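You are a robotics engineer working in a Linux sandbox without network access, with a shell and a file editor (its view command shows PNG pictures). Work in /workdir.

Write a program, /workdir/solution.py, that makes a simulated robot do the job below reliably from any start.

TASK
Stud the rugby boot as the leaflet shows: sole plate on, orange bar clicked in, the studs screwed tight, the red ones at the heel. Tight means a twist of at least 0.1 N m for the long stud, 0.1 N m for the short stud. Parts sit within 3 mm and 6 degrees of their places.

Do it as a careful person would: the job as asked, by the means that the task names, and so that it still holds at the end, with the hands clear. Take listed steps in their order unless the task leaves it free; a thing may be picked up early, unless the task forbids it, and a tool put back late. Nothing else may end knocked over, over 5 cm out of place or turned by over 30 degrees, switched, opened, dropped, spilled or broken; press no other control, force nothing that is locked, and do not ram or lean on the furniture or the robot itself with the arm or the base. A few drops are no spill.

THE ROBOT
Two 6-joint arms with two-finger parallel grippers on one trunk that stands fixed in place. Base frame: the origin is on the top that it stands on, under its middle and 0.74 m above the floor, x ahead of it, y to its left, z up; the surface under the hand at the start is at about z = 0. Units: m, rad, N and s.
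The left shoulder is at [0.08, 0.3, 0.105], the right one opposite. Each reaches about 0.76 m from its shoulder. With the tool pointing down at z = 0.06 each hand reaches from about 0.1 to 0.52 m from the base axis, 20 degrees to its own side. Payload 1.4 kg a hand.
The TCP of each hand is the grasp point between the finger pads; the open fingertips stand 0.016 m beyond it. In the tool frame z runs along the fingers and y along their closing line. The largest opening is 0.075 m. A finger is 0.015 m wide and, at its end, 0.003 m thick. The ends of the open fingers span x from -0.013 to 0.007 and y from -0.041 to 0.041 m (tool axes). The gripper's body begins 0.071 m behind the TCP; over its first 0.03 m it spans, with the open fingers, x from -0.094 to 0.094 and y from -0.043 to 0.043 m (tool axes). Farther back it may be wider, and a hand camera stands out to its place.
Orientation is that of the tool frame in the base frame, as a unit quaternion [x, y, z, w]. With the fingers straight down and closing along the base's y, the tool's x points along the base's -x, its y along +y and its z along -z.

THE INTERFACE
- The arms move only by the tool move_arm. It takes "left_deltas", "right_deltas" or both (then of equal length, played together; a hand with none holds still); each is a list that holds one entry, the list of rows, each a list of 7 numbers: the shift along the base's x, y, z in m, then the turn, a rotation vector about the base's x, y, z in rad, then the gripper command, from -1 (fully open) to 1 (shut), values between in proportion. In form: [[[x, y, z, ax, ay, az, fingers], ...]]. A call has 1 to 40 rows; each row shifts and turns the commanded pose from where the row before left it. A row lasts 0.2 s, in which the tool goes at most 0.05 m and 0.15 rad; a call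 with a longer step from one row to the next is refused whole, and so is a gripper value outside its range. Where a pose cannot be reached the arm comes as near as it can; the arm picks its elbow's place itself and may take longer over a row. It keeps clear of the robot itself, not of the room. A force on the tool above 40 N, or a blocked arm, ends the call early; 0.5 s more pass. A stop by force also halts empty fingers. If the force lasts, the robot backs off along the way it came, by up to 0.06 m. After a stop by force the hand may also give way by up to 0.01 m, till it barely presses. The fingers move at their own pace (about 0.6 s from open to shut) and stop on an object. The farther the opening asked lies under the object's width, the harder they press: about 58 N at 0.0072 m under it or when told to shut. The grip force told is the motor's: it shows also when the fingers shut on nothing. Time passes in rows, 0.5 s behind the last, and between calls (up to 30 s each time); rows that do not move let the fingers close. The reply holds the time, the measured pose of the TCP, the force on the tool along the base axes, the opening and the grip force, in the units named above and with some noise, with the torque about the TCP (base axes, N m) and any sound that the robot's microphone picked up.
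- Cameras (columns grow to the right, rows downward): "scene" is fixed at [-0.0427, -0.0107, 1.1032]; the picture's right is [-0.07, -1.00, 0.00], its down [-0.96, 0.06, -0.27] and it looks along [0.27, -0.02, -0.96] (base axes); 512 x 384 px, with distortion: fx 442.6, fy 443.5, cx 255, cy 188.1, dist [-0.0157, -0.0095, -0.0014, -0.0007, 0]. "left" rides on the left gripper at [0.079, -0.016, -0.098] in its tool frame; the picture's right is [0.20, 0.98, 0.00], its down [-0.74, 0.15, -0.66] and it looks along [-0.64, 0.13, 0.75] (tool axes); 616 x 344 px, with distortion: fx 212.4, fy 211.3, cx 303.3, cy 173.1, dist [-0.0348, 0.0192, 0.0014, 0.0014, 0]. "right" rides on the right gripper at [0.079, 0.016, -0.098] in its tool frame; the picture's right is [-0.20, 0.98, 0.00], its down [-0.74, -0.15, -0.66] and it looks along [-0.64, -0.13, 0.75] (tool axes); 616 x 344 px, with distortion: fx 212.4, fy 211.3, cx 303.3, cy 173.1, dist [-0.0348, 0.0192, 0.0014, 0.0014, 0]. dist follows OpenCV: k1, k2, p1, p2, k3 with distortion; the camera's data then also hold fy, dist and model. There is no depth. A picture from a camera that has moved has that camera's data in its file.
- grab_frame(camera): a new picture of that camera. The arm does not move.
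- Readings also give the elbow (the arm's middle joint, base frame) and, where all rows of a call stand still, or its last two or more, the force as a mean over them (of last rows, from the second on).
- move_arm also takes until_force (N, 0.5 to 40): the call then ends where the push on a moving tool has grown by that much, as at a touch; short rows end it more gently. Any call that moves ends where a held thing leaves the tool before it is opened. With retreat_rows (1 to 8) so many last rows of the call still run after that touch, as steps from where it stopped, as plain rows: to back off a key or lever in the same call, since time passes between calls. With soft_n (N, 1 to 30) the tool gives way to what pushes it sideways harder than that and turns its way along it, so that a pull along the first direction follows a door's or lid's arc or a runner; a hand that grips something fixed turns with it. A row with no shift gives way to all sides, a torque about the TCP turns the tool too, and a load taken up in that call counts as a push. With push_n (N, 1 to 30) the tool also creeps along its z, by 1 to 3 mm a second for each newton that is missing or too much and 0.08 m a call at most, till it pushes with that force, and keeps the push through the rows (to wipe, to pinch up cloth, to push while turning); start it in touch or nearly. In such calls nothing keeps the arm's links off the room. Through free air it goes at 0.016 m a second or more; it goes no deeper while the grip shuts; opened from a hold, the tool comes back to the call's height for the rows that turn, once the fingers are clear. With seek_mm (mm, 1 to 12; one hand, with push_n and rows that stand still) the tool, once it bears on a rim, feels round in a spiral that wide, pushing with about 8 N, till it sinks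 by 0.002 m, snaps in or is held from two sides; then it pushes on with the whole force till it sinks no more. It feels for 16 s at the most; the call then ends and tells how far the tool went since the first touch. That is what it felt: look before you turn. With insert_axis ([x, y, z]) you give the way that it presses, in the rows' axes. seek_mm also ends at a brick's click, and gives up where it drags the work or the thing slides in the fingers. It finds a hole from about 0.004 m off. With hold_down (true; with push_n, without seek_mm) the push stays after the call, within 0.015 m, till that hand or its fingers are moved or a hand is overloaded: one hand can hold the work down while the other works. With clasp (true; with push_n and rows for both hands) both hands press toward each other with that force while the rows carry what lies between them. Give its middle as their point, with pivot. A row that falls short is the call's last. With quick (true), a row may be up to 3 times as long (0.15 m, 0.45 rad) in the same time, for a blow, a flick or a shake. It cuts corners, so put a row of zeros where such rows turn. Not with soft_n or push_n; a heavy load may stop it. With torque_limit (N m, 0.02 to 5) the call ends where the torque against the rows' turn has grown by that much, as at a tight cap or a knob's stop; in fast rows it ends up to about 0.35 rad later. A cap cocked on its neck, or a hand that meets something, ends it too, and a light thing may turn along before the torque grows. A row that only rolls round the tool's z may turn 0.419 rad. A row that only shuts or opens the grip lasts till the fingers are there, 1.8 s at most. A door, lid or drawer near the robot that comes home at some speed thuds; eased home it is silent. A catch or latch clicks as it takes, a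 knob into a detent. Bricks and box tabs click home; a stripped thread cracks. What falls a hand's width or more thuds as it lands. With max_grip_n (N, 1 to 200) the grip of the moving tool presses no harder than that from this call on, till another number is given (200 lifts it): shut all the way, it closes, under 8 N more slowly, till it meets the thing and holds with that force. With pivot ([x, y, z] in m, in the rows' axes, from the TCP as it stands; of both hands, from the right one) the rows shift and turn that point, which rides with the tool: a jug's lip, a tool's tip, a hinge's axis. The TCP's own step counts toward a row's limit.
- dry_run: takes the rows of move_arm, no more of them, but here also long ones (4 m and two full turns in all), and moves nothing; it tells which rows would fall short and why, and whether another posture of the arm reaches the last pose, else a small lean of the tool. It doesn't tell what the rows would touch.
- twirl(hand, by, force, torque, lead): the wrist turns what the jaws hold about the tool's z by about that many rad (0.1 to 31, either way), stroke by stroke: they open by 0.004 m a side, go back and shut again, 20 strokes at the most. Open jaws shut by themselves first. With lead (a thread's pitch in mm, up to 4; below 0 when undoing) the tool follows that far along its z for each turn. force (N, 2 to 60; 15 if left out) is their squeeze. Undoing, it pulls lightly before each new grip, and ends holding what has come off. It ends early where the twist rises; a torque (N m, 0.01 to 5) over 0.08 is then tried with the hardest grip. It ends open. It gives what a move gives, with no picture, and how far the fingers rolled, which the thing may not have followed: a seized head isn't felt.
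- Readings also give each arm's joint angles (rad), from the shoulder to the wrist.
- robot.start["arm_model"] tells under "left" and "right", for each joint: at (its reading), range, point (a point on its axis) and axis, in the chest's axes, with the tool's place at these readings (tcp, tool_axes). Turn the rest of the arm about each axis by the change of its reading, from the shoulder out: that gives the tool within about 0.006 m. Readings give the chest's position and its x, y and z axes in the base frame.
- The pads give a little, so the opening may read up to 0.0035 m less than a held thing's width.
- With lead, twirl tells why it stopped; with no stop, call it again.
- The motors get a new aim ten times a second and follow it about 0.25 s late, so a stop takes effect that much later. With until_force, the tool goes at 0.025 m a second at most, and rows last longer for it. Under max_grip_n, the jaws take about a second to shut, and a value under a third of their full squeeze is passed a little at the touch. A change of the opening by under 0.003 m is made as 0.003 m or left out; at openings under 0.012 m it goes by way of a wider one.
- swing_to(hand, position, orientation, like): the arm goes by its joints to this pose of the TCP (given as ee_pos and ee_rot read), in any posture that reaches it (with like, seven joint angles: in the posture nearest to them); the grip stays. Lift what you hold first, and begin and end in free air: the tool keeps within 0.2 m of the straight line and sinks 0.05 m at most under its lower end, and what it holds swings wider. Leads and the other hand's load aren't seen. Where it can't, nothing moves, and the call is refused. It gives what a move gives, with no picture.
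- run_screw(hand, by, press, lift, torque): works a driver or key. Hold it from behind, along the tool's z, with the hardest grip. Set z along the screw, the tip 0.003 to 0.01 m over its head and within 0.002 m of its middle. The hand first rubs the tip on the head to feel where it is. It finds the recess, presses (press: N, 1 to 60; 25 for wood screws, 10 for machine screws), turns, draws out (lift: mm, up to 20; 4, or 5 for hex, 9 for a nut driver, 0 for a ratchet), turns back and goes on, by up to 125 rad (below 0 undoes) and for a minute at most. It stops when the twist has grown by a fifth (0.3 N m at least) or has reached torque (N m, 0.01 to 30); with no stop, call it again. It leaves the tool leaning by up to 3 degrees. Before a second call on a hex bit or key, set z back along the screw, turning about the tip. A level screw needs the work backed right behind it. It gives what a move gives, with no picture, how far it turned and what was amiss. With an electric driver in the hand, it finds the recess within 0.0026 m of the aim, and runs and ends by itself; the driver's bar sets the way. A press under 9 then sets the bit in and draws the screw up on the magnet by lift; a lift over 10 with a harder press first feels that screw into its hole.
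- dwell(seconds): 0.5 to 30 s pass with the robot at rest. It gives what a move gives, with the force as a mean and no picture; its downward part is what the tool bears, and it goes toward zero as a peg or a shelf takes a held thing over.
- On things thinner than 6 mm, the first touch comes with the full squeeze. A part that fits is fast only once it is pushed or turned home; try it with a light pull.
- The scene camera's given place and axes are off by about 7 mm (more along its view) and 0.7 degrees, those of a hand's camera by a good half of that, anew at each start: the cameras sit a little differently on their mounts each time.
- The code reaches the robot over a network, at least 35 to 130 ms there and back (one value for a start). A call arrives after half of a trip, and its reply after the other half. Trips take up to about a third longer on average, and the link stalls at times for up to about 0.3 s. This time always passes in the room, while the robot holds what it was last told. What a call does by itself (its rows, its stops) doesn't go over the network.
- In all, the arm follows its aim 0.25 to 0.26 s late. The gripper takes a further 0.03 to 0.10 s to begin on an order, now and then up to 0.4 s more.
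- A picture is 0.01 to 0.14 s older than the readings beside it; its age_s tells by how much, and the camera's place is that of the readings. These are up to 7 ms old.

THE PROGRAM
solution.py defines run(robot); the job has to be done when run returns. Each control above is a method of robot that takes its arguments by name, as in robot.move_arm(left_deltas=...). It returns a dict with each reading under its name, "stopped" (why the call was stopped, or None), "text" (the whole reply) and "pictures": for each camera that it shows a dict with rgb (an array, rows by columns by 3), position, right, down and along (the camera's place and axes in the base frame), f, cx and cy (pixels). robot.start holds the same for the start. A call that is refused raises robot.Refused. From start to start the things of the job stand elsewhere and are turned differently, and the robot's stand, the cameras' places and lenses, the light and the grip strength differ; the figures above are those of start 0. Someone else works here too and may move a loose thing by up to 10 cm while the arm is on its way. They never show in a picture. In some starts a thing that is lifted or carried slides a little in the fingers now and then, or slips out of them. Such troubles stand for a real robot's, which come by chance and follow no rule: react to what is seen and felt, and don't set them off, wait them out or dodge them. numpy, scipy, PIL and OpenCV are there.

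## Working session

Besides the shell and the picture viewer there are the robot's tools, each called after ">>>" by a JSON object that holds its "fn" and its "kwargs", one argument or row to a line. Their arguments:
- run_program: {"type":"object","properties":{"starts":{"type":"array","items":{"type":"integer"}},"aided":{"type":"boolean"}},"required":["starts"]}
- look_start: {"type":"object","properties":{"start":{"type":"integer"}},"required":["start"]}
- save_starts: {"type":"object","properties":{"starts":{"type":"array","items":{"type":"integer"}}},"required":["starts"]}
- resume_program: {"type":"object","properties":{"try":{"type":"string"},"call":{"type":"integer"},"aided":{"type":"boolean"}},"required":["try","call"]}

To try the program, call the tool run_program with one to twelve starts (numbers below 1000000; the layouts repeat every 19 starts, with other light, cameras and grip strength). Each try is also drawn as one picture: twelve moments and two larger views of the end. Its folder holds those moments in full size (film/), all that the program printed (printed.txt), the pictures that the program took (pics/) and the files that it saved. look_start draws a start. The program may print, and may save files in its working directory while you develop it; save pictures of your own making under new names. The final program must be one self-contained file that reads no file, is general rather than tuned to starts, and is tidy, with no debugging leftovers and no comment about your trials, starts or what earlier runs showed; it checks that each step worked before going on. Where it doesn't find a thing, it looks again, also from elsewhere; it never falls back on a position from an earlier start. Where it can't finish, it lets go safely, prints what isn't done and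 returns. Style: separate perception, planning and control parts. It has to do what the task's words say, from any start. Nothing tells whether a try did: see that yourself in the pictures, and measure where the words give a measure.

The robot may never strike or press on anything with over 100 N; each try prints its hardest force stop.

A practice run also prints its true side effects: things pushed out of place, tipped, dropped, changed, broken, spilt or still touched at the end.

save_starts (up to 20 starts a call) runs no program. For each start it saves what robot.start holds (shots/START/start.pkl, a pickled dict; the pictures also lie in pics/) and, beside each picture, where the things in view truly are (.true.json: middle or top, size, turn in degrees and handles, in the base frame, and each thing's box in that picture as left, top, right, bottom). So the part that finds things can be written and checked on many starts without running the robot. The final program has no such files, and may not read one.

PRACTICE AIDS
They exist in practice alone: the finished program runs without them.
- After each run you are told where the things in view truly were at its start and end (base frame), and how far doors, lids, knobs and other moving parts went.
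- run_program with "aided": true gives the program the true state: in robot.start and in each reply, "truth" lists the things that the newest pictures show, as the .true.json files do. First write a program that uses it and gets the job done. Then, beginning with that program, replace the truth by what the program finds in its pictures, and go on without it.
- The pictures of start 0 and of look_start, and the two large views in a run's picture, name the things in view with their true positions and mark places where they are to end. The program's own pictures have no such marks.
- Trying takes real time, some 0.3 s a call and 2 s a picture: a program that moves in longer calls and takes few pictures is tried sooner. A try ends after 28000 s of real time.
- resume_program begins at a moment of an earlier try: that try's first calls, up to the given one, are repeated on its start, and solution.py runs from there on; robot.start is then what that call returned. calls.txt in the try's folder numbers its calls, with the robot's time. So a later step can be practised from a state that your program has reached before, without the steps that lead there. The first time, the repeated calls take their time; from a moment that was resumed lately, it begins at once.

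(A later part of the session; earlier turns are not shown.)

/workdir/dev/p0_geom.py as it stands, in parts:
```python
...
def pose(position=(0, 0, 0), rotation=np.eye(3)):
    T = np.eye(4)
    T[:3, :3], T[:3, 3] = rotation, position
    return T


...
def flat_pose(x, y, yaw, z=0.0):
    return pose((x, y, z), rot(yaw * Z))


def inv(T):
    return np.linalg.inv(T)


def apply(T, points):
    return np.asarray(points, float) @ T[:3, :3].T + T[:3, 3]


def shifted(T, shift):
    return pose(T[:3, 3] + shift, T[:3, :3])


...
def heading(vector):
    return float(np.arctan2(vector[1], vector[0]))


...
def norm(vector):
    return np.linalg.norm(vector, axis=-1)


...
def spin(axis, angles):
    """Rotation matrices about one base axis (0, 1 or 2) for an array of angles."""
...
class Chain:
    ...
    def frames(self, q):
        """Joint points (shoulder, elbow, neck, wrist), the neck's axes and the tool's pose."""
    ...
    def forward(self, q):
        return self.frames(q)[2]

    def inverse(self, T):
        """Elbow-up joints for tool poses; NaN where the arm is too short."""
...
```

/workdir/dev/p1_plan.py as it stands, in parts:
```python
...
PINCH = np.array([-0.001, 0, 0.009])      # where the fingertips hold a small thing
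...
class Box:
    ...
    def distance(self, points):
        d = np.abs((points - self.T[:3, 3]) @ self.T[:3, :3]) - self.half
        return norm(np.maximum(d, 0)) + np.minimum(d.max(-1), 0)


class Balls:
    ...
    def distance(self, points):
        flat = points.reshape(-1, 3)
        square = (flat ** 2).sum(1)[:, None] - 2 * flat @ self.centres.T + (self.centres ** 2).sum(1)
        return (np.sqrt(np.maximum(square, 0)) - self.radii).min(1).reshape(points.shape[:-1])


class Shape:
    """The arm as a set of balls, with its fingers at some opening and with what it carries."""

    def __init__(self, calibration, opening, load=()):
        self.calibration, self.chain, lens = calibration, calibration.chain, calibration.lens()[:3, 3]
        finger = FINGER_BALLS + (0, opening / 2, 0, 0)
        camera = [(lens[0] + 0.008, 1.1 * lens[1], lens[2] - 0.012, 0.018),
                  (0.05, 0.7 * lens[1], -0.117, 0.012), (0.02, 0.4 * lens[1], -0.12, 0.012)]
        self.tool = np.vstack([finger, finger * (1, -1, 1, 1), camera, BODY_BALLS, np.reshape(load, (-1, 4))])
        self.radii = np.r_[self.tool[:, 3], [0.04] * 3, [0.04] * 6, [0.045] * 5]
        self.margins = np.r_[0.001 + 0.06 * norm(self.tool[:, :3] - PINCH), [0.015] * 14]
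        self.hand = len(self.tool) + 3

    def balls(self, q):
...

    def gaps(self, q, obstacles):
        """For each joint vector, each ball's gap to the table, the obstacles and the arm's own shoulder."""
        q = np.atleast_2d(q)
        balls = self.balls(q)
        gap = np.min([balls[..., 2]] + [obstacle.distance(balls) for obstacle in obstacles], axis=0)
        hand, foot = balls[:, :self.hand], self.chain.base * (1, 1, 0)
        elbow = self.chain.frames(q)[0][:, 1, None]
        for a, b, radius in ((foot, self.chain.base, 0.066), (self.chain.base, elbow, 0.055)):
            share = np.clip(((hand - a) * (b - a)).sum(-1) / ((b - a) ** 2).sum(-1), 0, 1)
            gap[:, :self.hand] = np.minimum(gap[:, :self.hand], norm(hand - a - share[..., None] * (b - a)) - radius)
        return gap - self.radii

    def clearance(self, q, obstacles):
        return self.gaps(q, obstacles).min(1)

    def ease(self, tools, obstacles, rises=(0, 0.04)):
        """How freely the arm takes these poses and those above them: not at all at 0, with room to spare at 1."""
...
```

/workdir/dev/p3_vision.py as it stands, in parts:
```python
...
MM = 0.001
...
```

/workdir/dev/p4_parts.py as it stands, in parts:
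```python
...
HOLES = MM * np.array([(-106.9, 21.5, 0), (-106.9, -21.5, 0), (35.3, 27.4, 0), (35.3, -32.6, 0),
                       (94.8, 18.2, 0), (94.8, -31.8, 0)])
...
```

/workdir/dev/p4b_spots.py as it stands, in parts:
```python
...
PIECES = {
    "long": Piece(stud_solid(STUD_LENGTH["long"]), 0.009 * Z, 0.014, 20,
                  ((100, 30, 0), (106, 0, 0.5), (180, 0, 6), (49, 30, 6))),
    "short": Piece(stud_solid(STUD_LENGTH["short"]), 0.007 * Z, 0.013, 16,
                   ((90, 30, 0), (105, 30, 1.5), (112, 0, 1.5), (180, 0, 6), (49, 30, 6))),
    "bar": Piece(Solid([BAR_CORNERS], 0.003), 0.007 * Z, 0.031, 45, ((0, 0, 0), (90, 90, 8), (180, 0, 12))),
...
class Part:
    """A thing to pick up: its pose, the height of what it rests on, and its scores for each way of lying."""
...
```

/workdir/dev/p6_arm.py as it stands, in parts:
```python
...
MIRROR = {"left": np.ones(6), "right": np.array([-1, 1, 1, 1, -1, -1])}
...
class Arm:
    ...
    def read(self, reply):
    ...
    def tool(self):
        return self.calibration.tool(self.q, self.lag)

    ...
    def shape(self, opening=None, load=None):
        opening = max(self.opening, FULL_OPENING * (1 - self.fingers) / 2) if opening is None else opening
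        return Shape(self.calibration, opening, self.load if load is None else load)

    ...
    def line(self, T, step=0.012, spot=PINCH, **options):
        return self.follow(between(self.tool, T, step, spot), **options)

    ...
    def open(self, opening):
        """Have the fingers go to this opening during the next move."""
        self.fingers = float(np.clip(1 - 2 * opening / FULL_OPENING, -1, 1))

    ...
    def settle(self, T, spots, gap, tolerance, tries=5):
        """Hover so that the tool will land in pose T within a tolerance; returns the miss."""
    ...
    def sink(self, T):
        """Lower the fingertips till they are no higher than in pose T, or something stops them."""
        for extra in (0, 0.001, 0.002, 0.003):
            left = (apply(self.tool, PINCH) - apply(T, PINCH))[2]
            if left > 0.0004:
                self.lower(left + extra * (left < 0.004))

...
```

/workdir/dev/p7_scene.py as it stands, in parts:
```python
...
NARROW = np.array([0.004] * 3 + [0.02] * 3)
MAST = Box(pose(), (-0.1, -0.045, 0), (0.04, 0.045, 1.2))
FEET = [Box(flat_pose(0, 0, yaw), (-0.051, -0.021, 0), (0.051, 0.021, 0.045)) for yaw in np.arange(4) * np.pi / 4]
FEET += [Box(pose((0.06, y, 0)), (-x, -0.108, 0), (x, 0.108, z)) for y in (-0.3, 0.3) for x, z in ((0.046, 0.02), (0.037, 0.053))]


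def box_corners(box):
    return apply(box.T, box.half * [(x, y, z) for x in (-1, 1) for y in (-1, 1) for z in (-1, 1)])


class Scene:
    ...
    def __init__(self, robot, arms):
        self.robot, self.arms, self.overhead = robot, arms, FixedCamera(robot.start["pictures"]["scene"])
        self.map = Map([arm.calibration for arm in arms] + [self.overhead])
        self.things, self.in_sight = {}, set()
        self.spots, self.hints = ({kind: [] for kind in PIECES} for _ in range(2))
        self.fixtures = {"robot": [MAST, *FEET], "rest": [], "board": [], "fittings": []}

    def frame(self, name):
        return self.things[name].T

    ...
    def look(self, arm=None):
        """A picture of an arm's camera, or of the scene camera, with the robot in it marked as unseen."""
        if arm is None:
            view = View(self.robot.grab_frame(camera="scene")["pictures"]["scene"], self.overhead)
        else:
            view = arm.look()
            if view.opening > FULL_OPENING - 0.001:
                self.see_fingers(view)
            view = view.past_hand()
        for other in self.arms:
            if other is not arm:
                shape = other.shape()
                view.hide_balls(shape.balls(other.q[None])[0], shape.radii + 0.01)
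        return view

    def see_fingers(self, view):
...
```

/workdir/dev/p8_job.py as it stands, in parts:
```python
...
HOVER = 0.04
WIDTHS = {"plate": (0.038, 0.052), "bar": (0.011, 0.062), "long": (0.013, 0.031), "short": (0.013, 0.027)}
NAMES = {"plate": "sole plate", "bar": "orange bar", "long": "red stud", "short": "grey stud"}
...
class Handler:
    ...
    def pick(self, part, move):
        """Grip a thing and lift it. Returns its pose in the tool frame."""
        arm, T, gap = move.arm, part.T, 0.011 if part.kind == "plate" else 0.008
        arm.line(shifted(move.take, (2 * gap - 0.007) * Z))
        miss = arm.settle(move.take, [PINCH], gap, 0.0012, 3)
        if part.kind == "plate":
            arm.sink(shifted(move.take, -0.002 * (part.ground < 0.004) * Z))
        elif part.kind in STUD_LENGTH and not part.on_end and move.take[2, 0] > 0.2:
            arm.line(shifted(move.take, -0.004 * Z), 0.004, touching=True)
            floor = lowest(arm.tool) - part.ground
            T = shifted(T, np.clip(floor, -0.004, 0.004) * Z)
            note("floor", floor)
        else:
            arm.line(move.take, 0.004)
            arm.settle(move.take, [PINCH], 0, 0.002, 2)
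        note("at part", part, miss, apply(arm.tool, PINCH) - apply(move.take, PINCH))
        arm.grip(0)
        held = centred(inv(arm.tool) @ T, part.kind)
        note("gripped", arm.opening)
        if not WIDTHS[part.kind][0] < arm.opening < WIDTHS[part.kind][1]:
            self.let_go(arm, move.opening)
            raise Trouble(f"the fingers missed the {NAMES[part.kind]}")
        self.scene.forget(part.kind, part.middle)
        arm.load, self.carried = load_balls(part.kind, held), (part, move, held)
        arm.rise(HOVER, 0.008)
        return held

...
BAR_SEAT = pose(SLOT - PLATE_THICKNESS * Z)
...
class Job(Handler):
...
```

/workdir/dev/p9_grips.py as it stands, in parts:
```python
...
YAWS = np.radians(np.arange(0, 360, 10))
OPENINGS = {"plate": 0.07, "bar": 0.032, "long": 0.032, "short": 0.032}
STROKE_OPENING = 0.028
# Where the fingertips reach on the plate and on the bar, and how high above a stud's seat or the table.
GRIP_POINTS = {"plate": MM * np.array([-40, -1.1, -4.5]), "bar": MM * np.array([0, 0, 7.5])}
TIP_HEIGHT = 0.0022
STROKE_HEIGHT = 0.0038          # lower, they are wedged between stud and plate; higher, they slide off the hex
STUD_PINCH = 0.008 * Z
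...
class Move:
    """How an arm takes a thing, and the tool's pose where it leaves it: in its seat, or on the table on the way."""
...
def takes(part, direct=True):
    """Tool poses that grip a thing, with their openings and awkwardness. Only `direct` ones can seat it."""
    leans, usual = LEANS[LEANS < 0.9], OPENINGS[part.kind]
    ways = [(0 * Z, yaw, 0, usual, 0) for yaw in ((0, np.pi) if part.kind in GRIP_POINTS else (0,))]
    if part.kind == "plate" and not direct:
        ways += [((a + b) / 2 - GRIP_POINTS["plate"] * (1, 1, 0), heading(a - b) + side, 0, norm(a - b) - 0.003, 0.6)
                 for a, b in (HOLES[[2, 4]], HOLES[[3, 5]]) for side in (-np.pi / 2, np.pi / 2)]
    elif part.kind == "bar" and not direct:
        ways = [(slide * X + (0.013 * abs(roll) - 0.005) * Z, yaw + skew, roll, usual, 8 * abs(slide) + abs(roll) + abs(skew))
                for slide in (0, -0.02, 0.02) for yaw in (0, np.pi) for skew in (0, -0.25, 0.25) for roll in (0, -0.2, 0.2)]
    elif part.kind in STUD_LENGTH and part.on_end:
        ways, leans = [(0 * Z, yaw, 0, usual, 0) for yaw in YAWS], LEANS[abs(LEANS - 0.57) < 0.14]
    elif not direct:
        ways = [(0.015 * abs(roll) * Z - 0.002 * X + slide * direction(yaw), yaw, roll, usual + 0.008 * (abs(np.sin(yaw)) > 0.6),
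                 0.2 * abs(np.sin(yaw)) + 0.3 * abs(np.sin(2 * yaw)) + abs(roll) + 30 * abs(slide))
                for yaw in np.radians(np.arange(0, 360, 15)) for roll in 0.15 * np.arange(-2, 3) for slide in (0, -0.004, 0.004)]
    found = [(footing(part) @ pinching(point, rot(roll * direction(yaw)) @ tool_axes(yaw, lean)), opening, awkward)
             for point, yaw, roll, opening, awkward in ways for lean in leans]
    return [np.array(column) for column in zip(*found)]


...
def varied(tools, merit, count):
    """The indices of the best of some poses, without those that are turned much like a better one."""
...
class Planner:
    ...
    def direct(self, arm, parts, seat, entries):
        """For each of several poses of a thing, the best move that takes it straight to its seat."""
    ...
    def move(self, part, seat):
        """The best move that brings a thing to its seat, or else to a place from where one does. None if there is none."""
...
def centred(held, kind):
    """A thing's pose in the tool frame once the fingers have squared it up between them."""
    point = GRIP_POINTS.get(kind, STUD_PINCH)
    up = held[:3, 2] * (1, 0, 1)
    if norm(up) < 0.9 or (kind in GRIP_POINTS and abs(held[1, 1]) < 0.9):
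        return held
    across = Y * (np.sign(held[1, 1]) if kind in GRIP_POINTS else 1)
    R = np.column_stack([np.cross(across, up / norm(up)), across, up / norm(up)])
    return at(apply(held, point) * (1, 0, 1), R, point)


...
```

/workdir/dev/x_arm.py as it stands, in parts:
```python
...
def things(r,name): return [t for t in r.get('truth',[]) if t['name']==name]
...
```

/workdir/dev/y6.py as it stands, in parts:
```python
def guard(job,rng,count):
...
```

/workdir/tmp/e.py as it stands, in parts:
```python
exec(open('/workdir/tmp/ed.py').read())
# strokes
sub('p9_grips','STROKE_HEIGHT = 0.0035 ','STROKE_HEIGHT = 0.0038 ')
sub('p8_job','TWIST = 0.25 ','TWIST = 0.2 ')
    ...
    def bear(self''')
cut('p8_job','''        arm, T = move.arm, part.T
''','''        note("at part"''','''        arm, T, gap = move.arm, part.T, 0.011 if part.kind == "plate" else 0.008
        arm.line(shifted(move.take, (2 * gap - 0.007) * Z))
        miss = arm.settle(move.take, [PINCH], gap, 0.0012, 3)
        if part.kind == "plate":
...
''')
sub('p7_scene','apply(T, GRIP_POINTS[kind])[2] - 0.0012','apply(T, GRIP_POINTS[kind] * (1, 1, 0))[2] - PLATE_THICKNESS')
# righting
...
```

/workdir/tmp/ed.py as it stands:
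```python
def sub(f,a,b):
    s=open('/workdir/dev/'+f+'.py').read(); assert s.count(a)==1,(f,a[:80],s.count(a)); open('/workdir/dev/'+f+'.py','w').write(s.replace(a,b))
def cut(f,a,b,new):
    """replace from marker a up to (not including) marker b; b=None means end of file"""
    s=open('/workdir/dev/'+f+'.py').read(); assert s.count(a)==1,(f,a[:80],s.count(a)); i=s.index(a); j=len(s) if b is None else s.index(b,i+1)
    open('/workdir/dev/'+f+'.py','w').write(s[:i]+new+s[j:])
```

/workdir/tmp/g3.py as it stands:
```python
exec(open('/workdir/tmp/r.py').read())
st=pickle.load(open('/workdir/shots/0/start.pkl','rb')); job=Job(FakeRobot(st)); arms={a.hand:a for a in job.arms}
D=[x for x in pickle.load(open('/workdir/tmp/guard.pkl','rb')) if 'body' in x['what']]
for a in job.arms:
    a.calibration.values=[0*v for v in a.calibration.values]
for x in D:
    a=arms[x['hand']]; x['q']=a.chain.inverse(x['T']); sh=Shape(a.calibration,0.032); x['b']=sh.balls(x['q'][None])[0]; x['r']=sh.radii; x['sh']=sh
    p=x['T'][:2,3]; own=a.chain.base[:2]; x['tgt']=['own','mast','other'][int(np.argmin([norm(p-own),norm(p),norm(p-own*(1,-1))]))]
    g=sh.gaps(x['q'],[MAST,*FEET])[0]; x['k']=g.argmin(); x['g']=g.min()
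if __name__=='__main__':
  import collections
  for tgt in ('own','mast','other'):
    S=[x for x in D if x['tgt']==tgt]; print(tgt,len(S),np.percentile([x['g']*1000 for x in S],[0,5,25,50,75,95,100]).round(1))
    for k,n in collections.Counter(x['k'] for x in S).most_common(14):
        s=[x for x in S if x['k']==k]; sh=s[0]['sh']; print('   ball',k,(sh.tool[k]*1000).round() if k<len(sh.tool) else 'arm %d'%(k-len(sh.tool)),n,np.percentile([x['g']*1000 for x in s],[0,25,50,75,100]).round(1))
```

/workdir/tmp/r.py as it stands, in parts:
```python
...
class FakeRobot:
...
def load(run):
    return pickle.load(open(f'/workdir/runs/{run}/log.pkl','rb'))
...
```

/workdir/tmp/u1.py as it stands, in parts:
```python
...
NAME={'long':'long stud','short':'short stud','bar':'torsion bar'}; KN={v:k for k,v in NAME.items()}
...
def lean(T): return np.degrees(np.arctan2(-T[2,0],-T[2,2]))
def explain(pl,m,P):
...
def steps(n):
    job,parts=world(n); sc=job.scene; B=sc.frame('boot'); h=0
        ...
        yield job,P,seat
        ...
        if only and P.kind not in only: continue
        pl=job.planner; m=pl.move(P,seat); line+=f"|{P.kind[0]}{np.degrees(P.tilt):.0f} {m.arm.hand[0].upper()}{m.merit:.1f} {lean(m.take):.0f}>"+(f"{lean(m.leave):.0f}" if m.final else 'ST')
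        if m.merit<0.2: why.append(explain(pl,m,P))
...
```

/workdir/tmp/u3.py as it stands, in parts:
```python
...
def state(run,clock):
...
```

```bash
cd /workdir; cat > tmp/g5.py <<'E'
exec(open('/workdir/tmp/g3.py').read().split("if __name__")[0])
from scipy.optimize import least_squares
S=[x for x in D if x['tgt']=='own' and x['T'][2,3]>0 and sum(x['b'][:28,2]-x['r'][:28]<0.0035)==0]
H=S[0]['sh'].hand; print(len(S),H)
B=[];Q=[];R=S[0]['r'][:H]
for x in S:
    a=arms[x['hand']]; m=np.array([1,1 if x['hand']=='left' else -1,1]); B.append((x['b'][:H]-a.chain.base*(1,1,0))*m); Q.append(x['q']*MIRROR[x['hand']])
B=np.array(B);Q=np.array(Q); right=np.array([x['hand']=='right' for x in S])
B1=np.einsum('nkj,nji->nki',B,spin(2,Q[:,0]))            # link 1 frame
B1[right,:,1]*=-1
B2=np.einsum('nkj,nji->nki',B1-(0.02,0,0.1048),spin(1,Q[:,1]))
def box(p,c,h): d=abs(p-c)-h; return norm(np.maximum(d,0))+np.minimum(d.max(-1),0)
def parts(p):
    p=p/1000
    cyl=np.stack([norm(B[...,:2])-p[0],B[...,2]-p[1]],-1); cyl=norm(np.maximum(cyl,0))+np.minimum(cyl.max(-1),0)
    sh=box(B1,(p[2],0,0.09),(p[3],p[4],p[5]))-p[6]
    up=box(B2,(0,0,0.13),(p[7],p[8],0.13))-p[9]
    c1=box(B,(0,0,0),(p[10],p[11],p[12])); c2=box(B,(0,0,0),(p[13],p[11],p[14]))
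    return np.array([cyl,sh,up,c1,c2])
groups=np.zeros(H,int); groups[[0,1,14,15]]=1; groups[28]=2; groups[29:31]=3; groups[31:43]=4; groups[43:47]=5; groups[47:]=6
def gap(p): return (parts(p).min(0)-R-np.r_[0,p[15:21]][groups]/1000).min(1)*1000
p0=np.array([55,60,20,15,20,20,30,8,15,30,46,108,20,37,53,0,0,0,0,0,0.])
f=least_squares(lambda p:np.r_[gap(p),0.05*(p-p0)],p0,loss='soft_l1',diff_step=None,x_scale=5)
g=gap(f.x); print(f.x.round(1)); print(np.percentile(g,[0,1,5,25,50,75,95,99,100]).round(1))
P=parts(f.x)-R-np.r_[0,f.x[15:21]][groups]/1000; w=P.min(2).argmin(0)
for i in range(5): print(i,(w==i).sum(),np.percentile(g[w==i],[0,5,50,95,100]).round(1) if (w==i).any() else '')
k=P.min(0).argmin(1)
for i in range(7): s=groups[k]==i; print('grp',i,s.sum(),np.percentile(g[s],[0,5,50,95,100]).round(1) if s.any() else '')
E
python tmp/g5.py
```

```text
785 50
[ 46.5  60.   17.4  12.4  -4.1  29.1  36.9   3.6   6.5  40.4  99.4 107.9  18.2  28.5  58.4   2.5  -5.7   5.4  -3.8   0.    0. ]
[-12.9  -8.7  -4.8  -1.3  -0.    1.5   4.9   8.3  35.8]
0 0 
1 254 [-12.9  -3.7  -0.    3.9  10.5]
2 213 [-12.3  -7.6   0.1   4.8  35.8]
3 97 [-0.6 -0.6  0.1  0.3  3.4]
4 221 [-7.5 -4.2 -0.1  6.3 15.7]
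grp 0 224 [-7.2 -4.2 -0.   5.6 12.2]
grp 1 190 [-7.5 -3.6  0.   5.  15.7]
grp 2 125 [-12.3  -8.7   0.1   4.9  35.8]
grp 3 22 [-7.3 -4.9  0.3  3.9 10.5]
grp 4 224 [-12.9  -3.3  -0.1   3.4   8.5]
grp 5 0 
grp 6 0 
```

```bash
cd /workdir; cat > tmp/g6.py <<'E'
exec(open('/workdir/tmp/g5.py').read().split("g=gap(f.x)")[0])
exec(open('/workdir/tmp/u3.py').read().split("if __name__")[0])
fit=f.x; arm0=arms['right']
def fitted(q,op):
    global B,B1,B2
    sh=Shape(arm0.calibration,op); b=sh.balls(q)[:,:H]; m=np.array([1,-1,1]); B=(b-arm0.chain.base*(1,1,0))*m; Q=q*MIRROR['right']
    B1=np.einsum('nkj,nji->nki',B,spin(2,Q[:,0])); B1[:,:,1]*=-1; B2=np.einsum('nkj,nji->nki',B1-(0.02,0,0.1048),spin(1,Q[:,1]))
    P=parts(fit)-R-np.r_[0,fit[15:21]][groups]/1000
    return P.min((0,2))*1000,P.min(2).argmin(0),P.min(0).argmin(1),(sh.gaps(q,[MAST,*FEET])+10*(b[...,2:].min(1)*0)).min(1)*1000
if __name__=='__main__':
 for run,t0,t1 in (('041_start74',600,696),('039_start36',580,592),('041_start63',600,660)):
  L=load(run); job=state(run,t0); arm=job.arms[1]
  for k,e in L:
    if k=='play' and t0<e['clock']<t1 and e['hand']=='right' and len(e['aims']) and e['q'][2]>2.2:
        q=np.array([e['aims'][-1]]); g,w,kk,mine=fitted(q,e['opening']); true=arm.shape(e['opening'],()).gaps(e['q'],[MAST,*FEET])
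        print(run,'%.0f'%e['clock'],q[0].round(2),'fit %.1f part %d ball %d | mine(motor,aim) %.1f | mine(true,q) %.1f ball %d'%(g[0],w[0],kk[0],mine[0],true.min()*1000,true.argmin()),'STOP' if e['stopped'] else '')
  print(arm.calibration.values[[0,4]]*1000)
E
python tmp/g6.py | cut -c1-170
```

```text
785 50Traceback (most recent call last):
  File "/workdir/tmp/g6.py", line 2, in <module>
    exec(open('/workdir/tmp/u3.py').read().split("if __name__")[0])
    ~~~~^^^^^^^^^^^^^^^^^^^^^^^^^^^^^^^^^^^^^^^^^^^^^^^^^^^^^^^^^^^
  File "<string>", line 1
    exec(open('/workdir/tmp/u1.py').read().split("
                                                 ^
SyntaxError: unterminated string literal (detected at line 1)
```

```bash
cd /workdir; sed -i 's/^exec(open(.\/workdir\/tmp\/u3.py.).read().split("if __name__")\[0\])/exec(open("\/workdir\/tmp\/u3.py").read().split("\\nif __name__")[0])/' tmp/g6.py; python tmp/g6.py | cut -c1-170
```

```text
785 50Traceback (most recent call last):
  File "/workdir/tmp/g6.py", line 3, in <module>
    fit=f.x; arm0=arms['right']
        ^^^
AttributeError: 'str' object has no attribute 'x'
```

```bash
cd /workdir; python - <<'E'
s=open('tmp/g6.py').read().split('\n')
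s.insert(1,'fit=f.x'); s=[l.replace('fit=f.x; arm0','arm0') for l in s]
open('tmp/g6.py','w').write('\n'.join(s))
E
python tmp/g6.py | cut -c1-170
```

```text
785 50
041_start74 602 [-0.02 -0.26  2.44  1.31  0.19 -0.46] fit 0.9 part 2 ball 23 | mine(motor,aim) -2.0 | mine(true,q) 7.1 ball 14 
041_start74 604 [-0.02 -0.16  2.54  1.16  0.19 -0.46] fit -5.6 part 3 ball 1 | mine(motor,aim) -6.7 | mine(true,q) 7.1 ball 14 STOP
041_start74 606 [-0.   -0.3   2.26  1.5   0.17 -0.44] fit -0.0 part 2 ball 14 | mine(motor,aim) -0.4 | mine(true,q) 4.4 ball 14 
041_start74 614 [-0.04  0.01  2.29  1.36  0.16 -0.3 ] fit -0.1 part 1 ball 14 | mine(motor,aim) 1.8 | mine(true,q) 14.5 ball 14 
041_start74 621 [ 0.19 -0.25  2.4   1.41 -0.02 -0.99] fit -4.6 part 1 ball 15 | mine(motor,aim) -9.4 | mine(true,q) 7.8 ball 14 STOP
041_start74 624 [ 0.16 -0.25  2.21  1.52  0.01 -0.89] fit 8.0 part 2 ball 14 | mine(motor,aim) 8.8 | mine(true,q) 14.1 ball 14 
041_start74 632 [-0.04  0.01  2.29  1.36  0.16 -0.3 ] fit -0.1 part 1 ball 14 | mine(motor,aim) 1.8 | mine(true,q) 14.8 ball 14 
041_start74 667 [-0.04  0.01  2.28  1.36  0.17 -0.3 ] fit 1.9 part 1 ball 14 | mine(motor,aim) 3.9 | mine(true,q) 16.2 ball 14 
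041_start74 674 [-0.02 -0.22  2.43  1.31  0.19 -0.45] fit 4.2 part 2 ball 23 | mine(motor,aim) 0.4 | mine(true,q) 5.7 ball 14 
041_start74 676 [-0.02 -0.15  2.51  1.16  0.18 -0.46] fit -3.3 part 3 ball 1 | mine(motor,aim) -1.9 | mine(true,q) 5.7 ball 14 STOP
041_start74 679 [-0.02 -0.27  2.27  1.5   0.18 -0.44] fit 1.4 part 2 ball 14 | mine(motor,aim) 0.4 | mine(true,q) 3.6 ball 14 
041_start74 686 [-0.05  0.01  2.29  1.35  0.16 -0.3 ] fit -0.5 part 1 ball 14 | mine(motor,aim) 1.4 | mine(true,q) 13.1 ball 14 
041_start74 693 [ 0.39 -0.29  2.39  1.39 -0.11 -0.9 ] fit -12.1 part 1 ball 14 | mine(motor,aim) -10.7 | mine(true,q) 10.8 ball 14 STOP
041_start74 695 [ 0.32 -0.28  2.2   1.53 -0.05 -0.79] fit 2.2 part 1 ball 14 | mine(motor,aim) 4.2 | mine(true,q) 7.2 ball 14 STOP
[[  9.434   -2.0029  -1.128  -47.352  -22.6268   5.1516]
 [ -1.8831   0.8886  -0.655    1.7702  -6.9135   1.4475]]
039_start36 582 [ 0.12 -0.19  2.38  1.33  0.14 -0.34] fit 2.2 part 1 ball 14 | mine(motor,aim) -1.2 | mine(true,q) 7.5 ball 14 
039_start36 583 [ 0.14 -0.08  2.47  1.16  0.13 -0.3 ] fit -4.9 part 3 ball 1 | mine(motor,aim) -3.5 | mine(true,q) -0.2 ball 14 
039_start36 584 [ 0.13 -0.02  2.4   1.15  0.14 -0.29] fit -4.7 part 3 ball 15 | mine(motor,aim) 16.0 | mine(true,q) 9.8 ball 0 
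039_start36 585 [ 0.14 -0.03  2.41  1.19  0.12 -0.3 ] fit -0.9 part 3 ball 1 | mine(motor,aim) 7.4 | mine(true,q) 11.0 ball 1 
039_start36 586 [ 0.14 -0.05  2.41  1.18  0.14 -0.3 ] fit -0.2 part 3 ball 15 | mine(motor,aim) 11.8 | mine(true,q) 11.1 ball 28 
039_start36 588 [ 0.13 -0.08  2.5   1.1   0.12 -0.31] fit -16.4 part 3 ball 1 | mine(motor,aim) 0.5 | mine(true,q) 2.4 ball 14 
039_start36 591 [ 0.13 -0.18  2.37  1.33  0.14 -0.3 ] fit 10.4 part 1 ball 14 | mine(motor,aim) 7.5 | mine(true,q) 5.9 ball 14 
[[  4.6886  -1.169    0.6717 -48.0713 -22.7607   7.8823]
 [ -6.3509   1.491   -1.1198   1.9295  -7.5129   0.3636]]
041_start63 612 [ 0.31 -0.1   2.36  1.33  0.1   0.58] fit -2.4 part 1 ball 0 | mine(motor,aim) -1.6 | mine(true,q) -0.5 ball 0 
041_start63 614 [ 0.32 -0.05  2.45  1.16  0.08  0.58] fit -14.1 part 3 ball 14 | mine(motor,aim) 1.1 | mine(true,q) 0.8 ball 0 STOP
041_start63 617 [ 0.31 -0.15  2.28  1.41  0.09  0.59] fit 1.8 part 1 ball 0 | mine(motor,aim) 3.5 | mine(true,q) -2.9 ball 0 
041_start63 632 [ 0.04 -0.08  2.35  1.29 -0.01 -0.35] fit 6.3 part 1 ball 14 | mine(motor,aim) 5.8 | mine(true,q) 3.2 ball 14 
041_start63 635 [ 0.02 -0.02  2.43  1.15 -0.02 -0.32] fit -13.5 part 3 ball 0 | mine(motor,aim) 5.9 | mine(true,q) 2.4 ball 14 
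041_start63 636 [ 0.02  0.03  2.35  1.16 -0.01 -0.36] fit -3.9 part 3 ball 14 | mine(motor,aim) 10.5 | mine(true,q) 9.2 ball 1 
041_start63 637 [ 0.02 -0.    2.4   1.15 -0.01 -0.33] fit -11.2 part 3 ball 0 | mine(motor,aim) 8.7 | mine(true,q) 7.3 ball 1 
041_start63 638 [ 0.03 -0.02  2.39  1.14 -0.01 -0.34] fit -6.0 part 3 ball 14 | mine(motor,aim) 9.3 | mine(true,q) 7.2 ball 1 
041_start63 640 [ 0.03  0.01  2.45  1.09  0.   -0.32] fit -19.8 part 3 ball 15 | mine(motor,aim) -4.5 | mine(true,q) 3.5 ball 1 
041_start63 643 [ 0.03 -0.11  2.3   1.32  0.01 -0.33] fit 15.6 part 1 ball 14 | mine(motor,aim) 18.0 | mine(true,q) 12.4 ball 28 
041_start63 648 [ 0.08 -0.38  2.51  0.93 -0.45  1.2 ] fit 61.1 part 3 ball 0 | mine(motor,aim) 47.1 | mine(true,q) 41.9 ball 1 
041_start63 649 [ 0.07 -0.27  2.61  0.76 -0.45  1.18] fit 47.7 part 3 ball 7 | mine(motor,aim) 10.8 | mine(true,q) 6.4 ball 1 
041_start63 651 [ 0.07 -0.24  2.62  0.72 -0.43  1.2 ] fit 44.9 part 3 ball 7 | mine(motor,aim) 1.8 | mine(true,q) 1.7 ball 1 
041_start63 653 [ 0.08 -0.37  2.49  0.93 -0.47  1.2 ] fit 62.9 part 3 ball 0 | mine(motor,aim) 50.9 | mine(true,q) 40.9 ball 1 
041_start63 656 [-0.24 -0.32  2.29  1.12 -0.06  1.59] fit 57.6 part 3 ball 0 | mine(motor,aim) 57.0 | mine(true,q) 53.6 ball 0 
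[[  2.689    5.4313   7.0287  40.1141 -15.4664  35.3038]
 [  7.944    2.3693  -2.8881   1.6723 -14.4211   0.8219]]
```

```bash
cd /workdir; cat > tmp/e1.py <<'E'
exec(open('/workdir/tmp/ed.py').read())
sub('p7_scene','''MAST = Box(pose(), (-0.1, -0.045, 0), (0.04, 0.045, 1.2))
FEET = [Box(flat_pose(0, 0, yaw), (-0.051, -0.021, 0), (0.051, 0.021, 0.045)) for yaw in np.arange(4) * np.pi / 4]
FEET += [Box(pose((0.06, y, 0)), (-x, -0.108, 0), (x, 0.108, z)) for y in (-0.3, 0.3) for x, z in ((0.046, 0.02), (0.037, 0.053))]
''','')
sub('p7_scene','[MAST, *FEET]','[MAST, *FOOT, *CLAMPS]')
sub('p1_plan','''class Shape:
''','''MAST = Box(pose(), (-0.1, -0.045, 0), (0.04, 0.045, 1.2))
FOOT = [Box(flat_pose(0, 0, yaw), (-0.051, -0.021, 0), (0.051, 0.021, 0.045)) for yaw in np.arange(4) * np.pi / 4]
CLAMPS = [Box(pose((0.06, y, 0)), (-x, -0.108, 0), (x, 0.108, z)) for y in (-0.3, 0.3) for x, z in ((0.046, 0.02), (0.037, 0.053))]
GUARD = 0.003          # what the robot keeps between its hand and its body, going by its motors


class Shape:
''')
cut('p1_plan','    def gaps(self, q, obstacles):','    def clearance(','''    def body_distance(self, q, points):
        """How far points are from this arm's upper arm and from both shoulders."""
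        shoulders = self.chain.base * [(1, 1, 1), (1, -1, 1)]
        limbs = [(top * (1, 1, 0), top, 0.066) for top in shoulders] + [(shoulders[0], self.chain.frames(q)[0][:, 1, None], 0.055)]
        distances = [clamp.distance(points) for clamp in CLAMPS]
        for a, b, radius in limbs:
            share = np.clip(((points - a) * (b - a)).sum(-1) / ((b - a) ** 2).sum(-1), 0, 1)
            distances.append(norm(points - a - share[..., None] * (b - a)) - radius)
        return np.min(distances, axis=0)

    def gaps(self, q, obstacles):
        """For each joint vector, each ball's gap to the table, the obstacles and the robot's body."""
        q, hand = np.atleast_2d(q), len(self.tool)
        balls = self.balls(q)
        gap = np.min([balls[..., 2]] + [obstacle.distance(balls) for obstacle in obstacles], axis=0)
        body = self.body_distance(q, balls[:, :hand + 3])
        near = body.min(1) < 0.07
        T = self.chain.forward(q[near])
        told = self.body_distance(q[near], self.tool[:, :3] @ T[:, :3, :3].transpose(0, 2, 1) + T[:, None, :3, 3])
        body[near, :hand] = np.minimum(body[near, :hand], told - GUARD)
        gap[:, :hand + 3] = np.minimum(gap[:, :hand + 3], body)
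        return gap - self.radii

''')
sub('p1_plan','''        self.hand = len(self.tool) + 3
''','')
# rail grip
sub('p9_grips','OPENINGS = {"plate": 0.07,','OPENINGS = {"plate": 0.025,')
sub('p9_grips','''GRIP_POINTS = {"plate": MM * np.array([-40, -1.1, -4.5]), "bar": MM * np.array([0, 0, 7.5])}
''','''GRIP_POINTS = {"plate": MM * np.array([-37, -1.1, -4.5]), "bar": MM * np.array([0, 0, 7.5])}
RAILS = np.outer([-0.0145, 0.0145], Y)          # beside the slot; only there has the plate two parallel faces
''')
sub('p9_grips','''    ways = [(0 * Z, yaw, 0, usual, 0) for yaw in ((0, np.pi) if part.kind in GRIP_POINTS else (0,))]
''','''    ways = [(point, yaw, 0, usual, 0) for point in (RAILS if part.kind == "plate" else [0 * Z])
            for yaw in ((0, np.pi) if part.kind in GRIP_POINTS else (0,))]
''')
sub('p9_grips','''    point = GRIP_POINTS.get(kind, STUD_PINCH)
    up =''','''    point = GRIP_POINTS.get(kind, STUD_PINCH)
    if kind == "plate":
        point = min(point + RAILS, key=lambda rail: abs(apply(held, rail)[1]))
    up =''')
sub('p8_job','WIDTHS = {"plate": (0.038, 0.052)','WIDTHS = {"plate": (0.011, 0.052)')
sub('p8_job','''        arm, T, gap = move.arm, part.T, 0.011 if part.kind == "plate" else 0.008
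        arm.line(shifted(move.take, (2 * gap - 0.007) * Z))
        miss = arm.settle(move.take, [PINCH], gap, 0.0012, 3)
        if part.kind == "plate":
            arm.sink(shifted(move.take, -0.002 * (part.ground < 0.004) * Z))
        elif part.kind''','''        arm, T = move.arm, part.T
        arm.line(shifted(move.take, 0.009 * Z))
        miss = arm.settle(move.take, [PINCH], 0.008, 0.0012, 3)
        if part.kind''')
sub('p8_job','''            arm.settle(move.take, [PINCH], 0, 0.002, 2)
''','''            arm.settle(move.take, [PINCH], 0, 0.002, 2)
        if part.kind == "plate":
            arm.sink(shifted(move.take, -0.001 * Z))
''')
E
python tmp/e1.py; grep -n "\.hand\b" dev/p*.py | grep -v "arm.hand\|self.hand" ; grep -n "FEET" dev/p*.py tmp/u*.py; sed -i 's/m=pl.move(P,seat); line+=/m=pl.move(P,seat)\n        if m is None: line+="|"+P.kind[0]+" None"; continue\n        line+=/' tmp/u1.py; python tmp/u1.py plate 2>&1 | cut -c1-200
```

```text
 0 |p0 L1.4 30>30 0s
 1 |p0 L0.3 -0>ST 18s
 2 |p0 R0.1 45>ST 5s 
      plate [ 734. -160.] yawoff 91 roll 0.00 | slack 0.26 gap 3.0 ball 14[ 0.004 -0.03   0.014] obs 10/21 | slack 1.13 gap 1.2 ball 0[0.004 0.03  0.014] self/table
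 3 |p0 L1.3 35>35 0s
 4 |p0 L0.3 10>ST 13s
 5 |p0 L1.5 25>25 0s
 6 |p0 L1.4 30>30 0s
 7 |p0 L0.3 25>ST 7s
 8 |p0 L1.2 25>25 0s
 9 |p0 L1.4 30>30 0s
10 |p0 L1.4 30>30 0s
11 |p0 L1.3 35>35 0s
12 |p0 L0.3 5>ST 20s
13 |p0 L1.4 30>30 0s
14 |p0 L1.3 35>35 0s
15 |p0 L1.3 35>35 0s
16 |p0 L1.4 30>30 0s
17 |p0 L0.3 10>ST 16s
18 |p0 L1.4 30>30 0s
```

```bash
cd /workdir; cat > tmp/u6.py <<'E'
exec(open('/workdir/tmp/u1.py').read().split("if __name__")[0])
rng=np.random.default_rng(0)
for n in map(int,sys.argv[1:]):
    job,P,seat=next(steps(n)); pl=job.planner; sc=job.scene
    d=max((pl.direct(a,[P],seat,None)[0] for a in job.arms),key=lambda m:m.merit); m=pl.move(P,seat)
    print(n,'direct %.2f'%d.merit,d.arm.hand,'%.0f'%lean(d.take),'| chosen %.2f'%m.merit,m.arm.hand,'%.0f'%lean(m.take),m.final,'op',m.opening.round(3))
    if d.merit>0: print('     ',explain(pl,d,P))
    if not m.final:
        T=m.leave@inv(m.take)@P.T; out=''
        for k in range(6):
            T2=T@flat_pose(*rng.normal(size=2)*0.004*(k>0),rng.normal()*0.03*(k>0)); sc.things['plate'].T=T2; Q=Part('plate',T2,0)
            d=max((pl.direct(a,[Q],seat,None)[0] for a in job.arms),key=lambda m:m.merit); out+=' %s%.2f/%.0f'%(d.arm.hand[0],d.merit,lean(d.take))
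            if k==0: why=explain(pl,d,Q)
        print('   staged',(T[:2,3]*1000).round(),'yaw %.0f'%np.degrees(heading(T[:,0])),out,'\n     ',why)
E
python tmp/u6.py 1 2 4 7 12 17 | cut -c1-230
```

```text
1 direct -1.14 left 25 | chosen 0.28 left -0 False op 0.025
   staged [300. 385.] yaw -10  l0.67/30 l0.67/30 l0.67/30 l0.65/25 l0.65/25 l0.67/30 
      plate [300. 385.] yawoff 0 roll -0.00 | slack 0.43 gap 1.4 ball 0[0.004 0.014 0.014] self/table | slack 0.23 gap 3.4 ball 0[0.004 0.014 0.014] obs 13/21
2 direct -7.00 left 40 | chosen 0.12 right 45 False op 0.057
   staged [360. 145.] yaw -60  r0.64/35 r0.67/30 r0.67/30 r0.64/35 r0.64/35 r0.64/35 
      plate [360. 145.] yawoff -180 roll 0.00 | slack 0.28 gap 1.4 ball 14[ 0.004 -0.014  0.014] self/table | slack 0.43 gap 3.4 ball 0[0.004 0.014 0.014] obs 14/21
4 direct 0.16 left 25 | chosen 0.29 left 10 False op 0.025
      plate [298. 354.] yawoff -0 roll 0.00 | slack 0.48 gap 1.9 ball 28[ 0.087 -0.018 -0.11 ] self/table | slack 0.15 gap 3.5 ball 0[0.004 0.014 0.014] obs 13/21
   staged [300. 245.] yaw 10  l0.67/30 l0.67/30 l0.67/30 l0.67/30 l0.67/30 l0.67/30 
      plate [300. 245.] yawoff 0 roll 0.00 | slack 0.44 gap 1.4 ball 14[ 0.004 -0.014  0.014] self/table | slack 0.24 gap 3.4 ball 0[0.004 0.014 0.014] obs 13/21
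7 direct -3.94 left 25 | chosen 0.26 left 25 False op 0.025
   staged [300. 405.] yaw 100  l0.62/35 l0.62/35 l0.62/35 l0.62/35 l0.62/35 l0.62/35 
      plate [300. 405.] yawoff -180 roll -0.00 | slack 0.10 gap 1.4 ball 0[0.004 0.014 0.014] self/table | slack 0.17 gap 3.4 ball 14[ 0.004 -0.014  0.014] obs 14/21
12 direct -0.71 left -35 | chosen 0.28 left 5 False op 0.025
   staged [260. 445.] yaw 110  l0.67/30 l0.67/30 l0.67/30 l0.67/30 l0.67/30 l0.67/30 
      plate [260. 445.] yawoff 0 roll 0.00 | slack 0.40 gap 1.4 ball 14[ 0.004 -0.014  0.014] self/table | slack 0.24 gap 3.4 ball 0[0.004 0.014 0.014] obs 13/21
17 direct 0.21 left 20 | chosen 0.29 left 10 False op 0.025
      plate [266. 416.] yawoff 0 roll 0.00 | slack 0.55 gap 2.7 ball 28[ 0.087 -0.018 -0.11 ] self/table | slack 0.11 gap 3.5 ball 0[0.004 0.014 0.014] obs 13/21
   staged [300. 305.] yaw 10  l0.70/25 l0.70/25 l0.70/25 l0.70/25 l0.70/25 l0.70/25 
      plate [300. 305.] yawoff 0 roll 0.00 | slack 0.44 gap 1.5 ball 14[ 0.004 -0.014  0.014] self/table | slack 0.21 gap 3.5 ball 0[0.004 0.014 0.014] obs 13/21
```

```bash
cd /workdir; cat > tmp/u7.py <<'E'
exec(open("/workdir/tmp/u3.py").read().split("\nif __name__")[0])
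def planned(run,clock):
    job=state(run,clock); L=load(run); e=[e for k,e in L if k=='note' and e['tag']=='plan' and abs(e['clock']-clock)<1][0]; a=e['a'][0]
    for arm in job.arms: arm.q=arm.rest
    P=Part(a['kind'],a['T'],a['ground']); job.scene.spots={k:[np.array(t['centre'])+(P.middle-min((np.array(t['centre']) for t in e['truth']),key=lambda c:norm(c-P.middle))) for t in e['truth'] if t['name']==NAME[k] and t['centre'][2]<0.1] for k in PIECES}
    return job,P
if __name__=='__main__':
  for run,clock in (('041_start74',595),('039_start36',575),('039_start36',149),('041_start63',605),('041_start63',190)):
    try: job,P=planned(run,clock)
    except IndexError: print(run,[round(e['clock']) for k,e in load(run) if k=='note' and e['tag']=='plan']); continue
    seat=job.scene.frame('boot')@(pose(HOLES[1]) if P.kind!='bar' else BAR_SEAT); t0=time.time(); m=job.planner.move(P,seat)
    print(run,clock,'%.1fs'%(time.time()-t0),None if m is None else (m.arm.hand,'%.2f'%m.merit,round(lean(m.take)),m.final,explain(job.planner,m,P)))
E
python tmp/u7.py | cut -c1-300
```

```text
041_start74 595 2.0s ('left', '0.06', 50, False, 'long [ 138. -256.] yawoff -90 roll -0.15 | slack 0.55 gap 1.3 ball 18[-0.02  -0.023 -0.005] self/table | slack 0.31 gap 1.8 ball 0[0.004 0.022 0.014] self/table')
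039_start36 575 2.0s ('left', '0.03', 50, False, 'long [ 134. -256.] yawoff -90 roll -0.30 | slack 0.14 gap 0.8 ball 0[0.004 0.022 0.014] self/table | slack 0.42 gap 0.8 ball 0[0.004 0.022 0.014] self/table')
039_start36 149 3.2s ('left', '0.49', -15, False, 'bar [ 81. 123.] yawoff 14 roll 0.00 | slack 0.31 gap 2.9 ball 14[ 0.004 -0.018  0.014] self/table | slack 0.34 gap 2.9 ball 0[0.004 0.018 0.014] self/table')
041_start63 [88, 134, 190, 204, 592, 626, 656, 1049, 1078, 1441, 1829, 2221]
041_start63 190 2.1s ('right', '0.05', -25, False, 'long [ 137. -289.] yawoff 105 roll -0.15 | slack 0.24 gap 3.3 ball 11[-0.092  0.031 -0.062] obs 15/23 | slack 0.34 gap 1.4 ball 1[-0.005  0.022  0.01 ] self/table')
```

```bash
cd /workdir; cat > tmp/g7.py <<'E'
exec(open('/workdir/tmp/r.py').read())
st=pickle.load(open('/workdir/shots/0/start.pkl','rb')); job=Job(FakeRobot(st)); arms={a.hand:a for a in job.arms}
D=pickle.load(open('/workdir/tmp/guard.pkl','rb'))
for a in job.arms: a.calibration.values=0*a.calibration.values
def cap(p,a,b,r):
    s=np.clip(((p-a)*(b-a)).sum(-1)/((b-a)**2).sum(-1),0,1); return norm(p-a-s[...,None]*(b-a))-r
X=[]
for x in D:
    a=arms[x['hand']]; o=arms['left' if a.hand=='right' else 'right']; q=a.chain.inverse(x['T']); sh=Shape(a.calibration,0.032); n=len(sh.tool)+3
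    p=x['T'][:2,3]; own=a.chain.base[:2]; tgt=['own','mast','other'][int(np.argmin([norm(p-own),norm(p),norm(p-own*(1,-1))]))]
    if tgt=='mast': continue
    X.append(dict(tgt=tgt,b=sh.balls(q[None])[0,:n],r=sh.radii[:n],P=a.chain.frames(q)[0],O=o.chain.frames(x['other'])[0],base=a.chain.base,what=x['what'],q=q,T=x['T'],hand=x['hand']))
def gaps(x,r1,r2,r3,z0):
    d=[c.distance(x['b']) for c in CLAMPS]
    for base,P in ((x['base'],x['P']),(x['base']*(1,-1,1),x['O'])):
        d+=[cap(x['b'],base*(1,1,0),base,r1),cap(x['b'],P[0]-z0*Z,P[0],r2),cap(x['b'],P[0],P[1],r3)]
    return (np.array(d)-x['r'])*1000
if __name__=='__main__':
  for par in ((0.066,0.01,0.055,0.04),(0.048,0.048,0.05,0.04),(0.048,0.05,0.052,0.04),(0.045,0.052,0.048,0.045)):
    print(par)
    G=[gaps(x,*par) for x in X]; g=np.array([y.min() for y in G]); w=np.array([y.min(1).argmin() for y in G]); t=np.array([x['tgt'] for x in X])
    for tg in ('own','other'):
        for name,s in (('clamp',w<4),('base',(w==4)|(w==7)),('shoulder',(w==5)|(w==8)),('upper',(w==6)|(w==9))):
            s=s&(t==tg)
            if s.any(): print('   ',tg,name,s.sum(),np.percentile(g[s],[0,10,50,90,97,100]).round(1))
E
python tmp/g7.py
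```

```text
(0.066, 0.01, 0.055, 0.04)
    own clamp 378 [-19.   -6.6  -0.2   7.1   8.    9.6]
    own base 77 [-31.1 -17.1 -10.3  -4.6   0.9   6.5]
    own upper 879 [-25.8 -15.8 -10.5  -5.3  -3.2  19.2]
    other clamp 24 [-8.9 -7.6  0.3  7.8  9.5 12.4]
    other base 11 [-20.9 -14.9 -10.6  -3.3  -3.   -2.9]
    other upper 37 [-31.2 -26.6 -16.7   0.9   3.9   4.7]
(0.048, 0.048, 0.05, 0.04)
    own clamp 411 [-19.   -6.7  -0.1   7.2   8.2   9.7]
    own shoulder 112 [-19.9 -13.1  -7.1  -2.8   0.1   3.2]
    own upper 811 [-20.8 -10.8  -5.5  -0.6   1.   24.2]
    other clamp 27 [-8.9 -6.8  0.6  7.6  9.1 12.4]
    other upper 45 [-26.2 -21.4  -9.2   4.1   6.5   9.1]
(0.048, 0.05, 0.052, 0.04)
    own clamp 395 [-19.   -6.6  -0.1   7.3   8.2   9.7]
    own shoulder 114 [-21.9 -14.9  -9.   -4.5  -1.7   4.5]
    own upper 825 [-22.8 -12.8  -7.5  -2.4  -0.6  22.2]
    other clamp 27 [-8.9 -6.8  0.6  7.6  9.1 12.4]
    other upper 45 [-28.2 -23.4 -11.2   2.1   4.5   7.1]
(0.045, 0.052, 0.048, 0.045)
    own clamp 398 [-19.   -6.8  -0.1   7.2   8.2   9.6]
    own shoulder 740 [-25.1 -12.1  -7.3  -2.2  -0.2   9.1]
    own upper 196 [-18.8 -13.4  -6.4  -1.4   0.2  26.2]
    other clamp 32 [-8.9 -5.6  2.3  8.2 10.4 12.4]
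    other shoulder 8 [-8.7 -5.7 -0.2  2.8  2.8  2.8]
    other upper 32 [-24.2 -19.7 -12.    3.9   5.3   7.6]
```

```bash
cd /workdir; cat > tmp/e1.py <<'E'
exec(open('/workdir/tmp/ed.py').read())
sub('p1_plan','(0.037, 0.053))]','(0.037, 0.058))]')
cut('p1_plan','''        """How far points are from this arm's upper arm and from both shoulders."""''','''        distances = [clamp''','''        """How far points are from the clamps, and from this arm's foot, shoulder and upper arm."""
        base, (shoulder, elbow) = self.chain.base, self.chain.frames(q)[0][:, :2, None].transpose(1, 0, 2, 3)
        limbs = ((base * (1, 1, 0), base, 0.048), (shoulder - 0.04 * Z, shoulder, 0.048), (shoulder, elbow, 0.05))
''')
sub('p9_grips','''        shape = other.shape()
        centres = [*shape.balls((other.rest if resting else other.q)[None])[0], *(other.chain.base - np.outer([0, 0.04], Z))]
        radii = [*(shape.radii + 0.01), 0.07, 0.07]
''','''        shape, q = other.shape(), other.rest if resting else other.q
        foot = [top - depth * Z for top in (other.chain.base, other.chain.frames(q)[0][0]) for depth in (0, 0.025, 0.05)]
        centres, radii = [*shape.balls(q[None])[0], *foot], [*(shape.radii + 0.01), *[0.053] * len(foot)]
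''')
E
python tmp/e1.py; python tmp/u7.py | cut -c1-300
cat > tmp/u8.py <<'E'
exec(open("/workdir/tmp/u7.py").read().split("\nif __name__")[0])
job,P=planned(sys.argv[1],float(sys.argv[2])); pl=job.planner; tools,ops,awk=takes(P,False)
for arm in job.arms:
    e=pl.ease(arm,tools,ops,P)
    for k in varied(tools,e*(1-np.minimum(awk,0.8)),6):
        print(arm.hand,'ease %.2f awk %.2f lean %.0f'%(e[k],awk[k],lean(tools[k])),explain(pl,Move(arm,tools[k],ops[k],tools[k],1),P).split('|')[:2])
E
python tmp/u8.py 041_start74 595 | cut -c1-200
```

```text
041_start74 595 2.2s ('left', '0.20', 15, False, 'long [ 138. -256.] yawoff 0 roll -0.30 | slack 0.10 gap 2.4 ball 0[0.004 0.018 0.014] self/table | slack 0.42 gap 2.4 ball 0[0.004 0.018 0.014] self/table')
039_start36 575 2.1s ('left', '0.16', 15, False, 'long [ 134. -256.] yawoff 0 roll -0.30 | slack 0.11 gap 5.0 ball 40[-0.004 -0.034 -0.073] obs 22/23 | slack 0.48 gap 2.4 ball 0[0.004 0.018 0.014] self/table')
039_start36 149 3.2s ('left', '0.49', -15, False, 'bar [ 81. 123.] yawoff 14 roll 0.00 | slack 0.31 gap 2.9 ball 14[ 0.004 -0.018  0.014] self/table | slack 0.34 gap 2.9 ball 0[0.004 0.018 0.014] self/table')
041_start63 [88, 134, 190, 204, 592, 626, 656, 1049, 1078, 1441, 1829, 2221]
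041_start63 190 2.2s ('left', '0.21', 50, False, 'long [ 137. -289.] yawoff 0 roll -0.30 | slack 0.28 gap 2.0 ball 0[0.004 0.018 0.014] self/table | slack 0.36 gap 2.0 ball 0[0.004 0.018 0.014] self/table')
left ease 0.99 awk 0.42 lean 15 ['long [ 138. -256.] yawoff 0 roll -0.30 ', ' slack 0.10 gap 2.4 ball 0[0.004 0.018 0.014] self/table ']
left ease 0.75 awk 0.50 lean 10 ['long [ 138. -256.] yawoff 15 roll -0.30 ', ' slack 0.08 gap 4.8 ball 40[-0.004 -0.034 -0.073] obs 22/23 ']
left ease 0.50 awk 0.35 lean 50 ['long [ 138. -256.] yawoff -90 roll -0.15 ', ' slack 0.53 gap 1.2 ball 14[ 0.004 -0.022  0.014] self/table ']
left ease 0.51 awk 0.46 lean 45 ['long [ 138. -256.] yawoff -105 roll 0.00 ', ' slack 0.14 gap 1.2 ball 14[ 0.004 -0.022  0.014] self/table ']
left ease 0.42 awk 0.42 lean 25 ['long [ 138. -256.] yawoff 0 roll -0.30 ', ' slack 0.60 gap 1.1 ball 19[ 0.002 -0.02  -0.01 ] self/table ']
left ease 0.49 awk 0.61 lean 50 ['long [ 138. -256.] yawoff -105 roll 0.15 ', ' slack 0.67 gap 5.0 ball 28[ 0.087 -0.019 -0.115] self/table ']
right ease 0.28 awk 0.85 lean -15 ['long [ 138. -256.] yawoff 60 roll -0.30 ', ' slack 0.18 gap 2.7 ball 28[ 0.083  0.018 -0.109] self/table ']
right ease 0.17 awk 0.85 lean -25 ['long [ 138. -256.] yawoff 60 roll -0.30 ', ' slack 0.13 gap 0.4 ball 1[-0.005  0.022  0.01 ] self/table ']
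```

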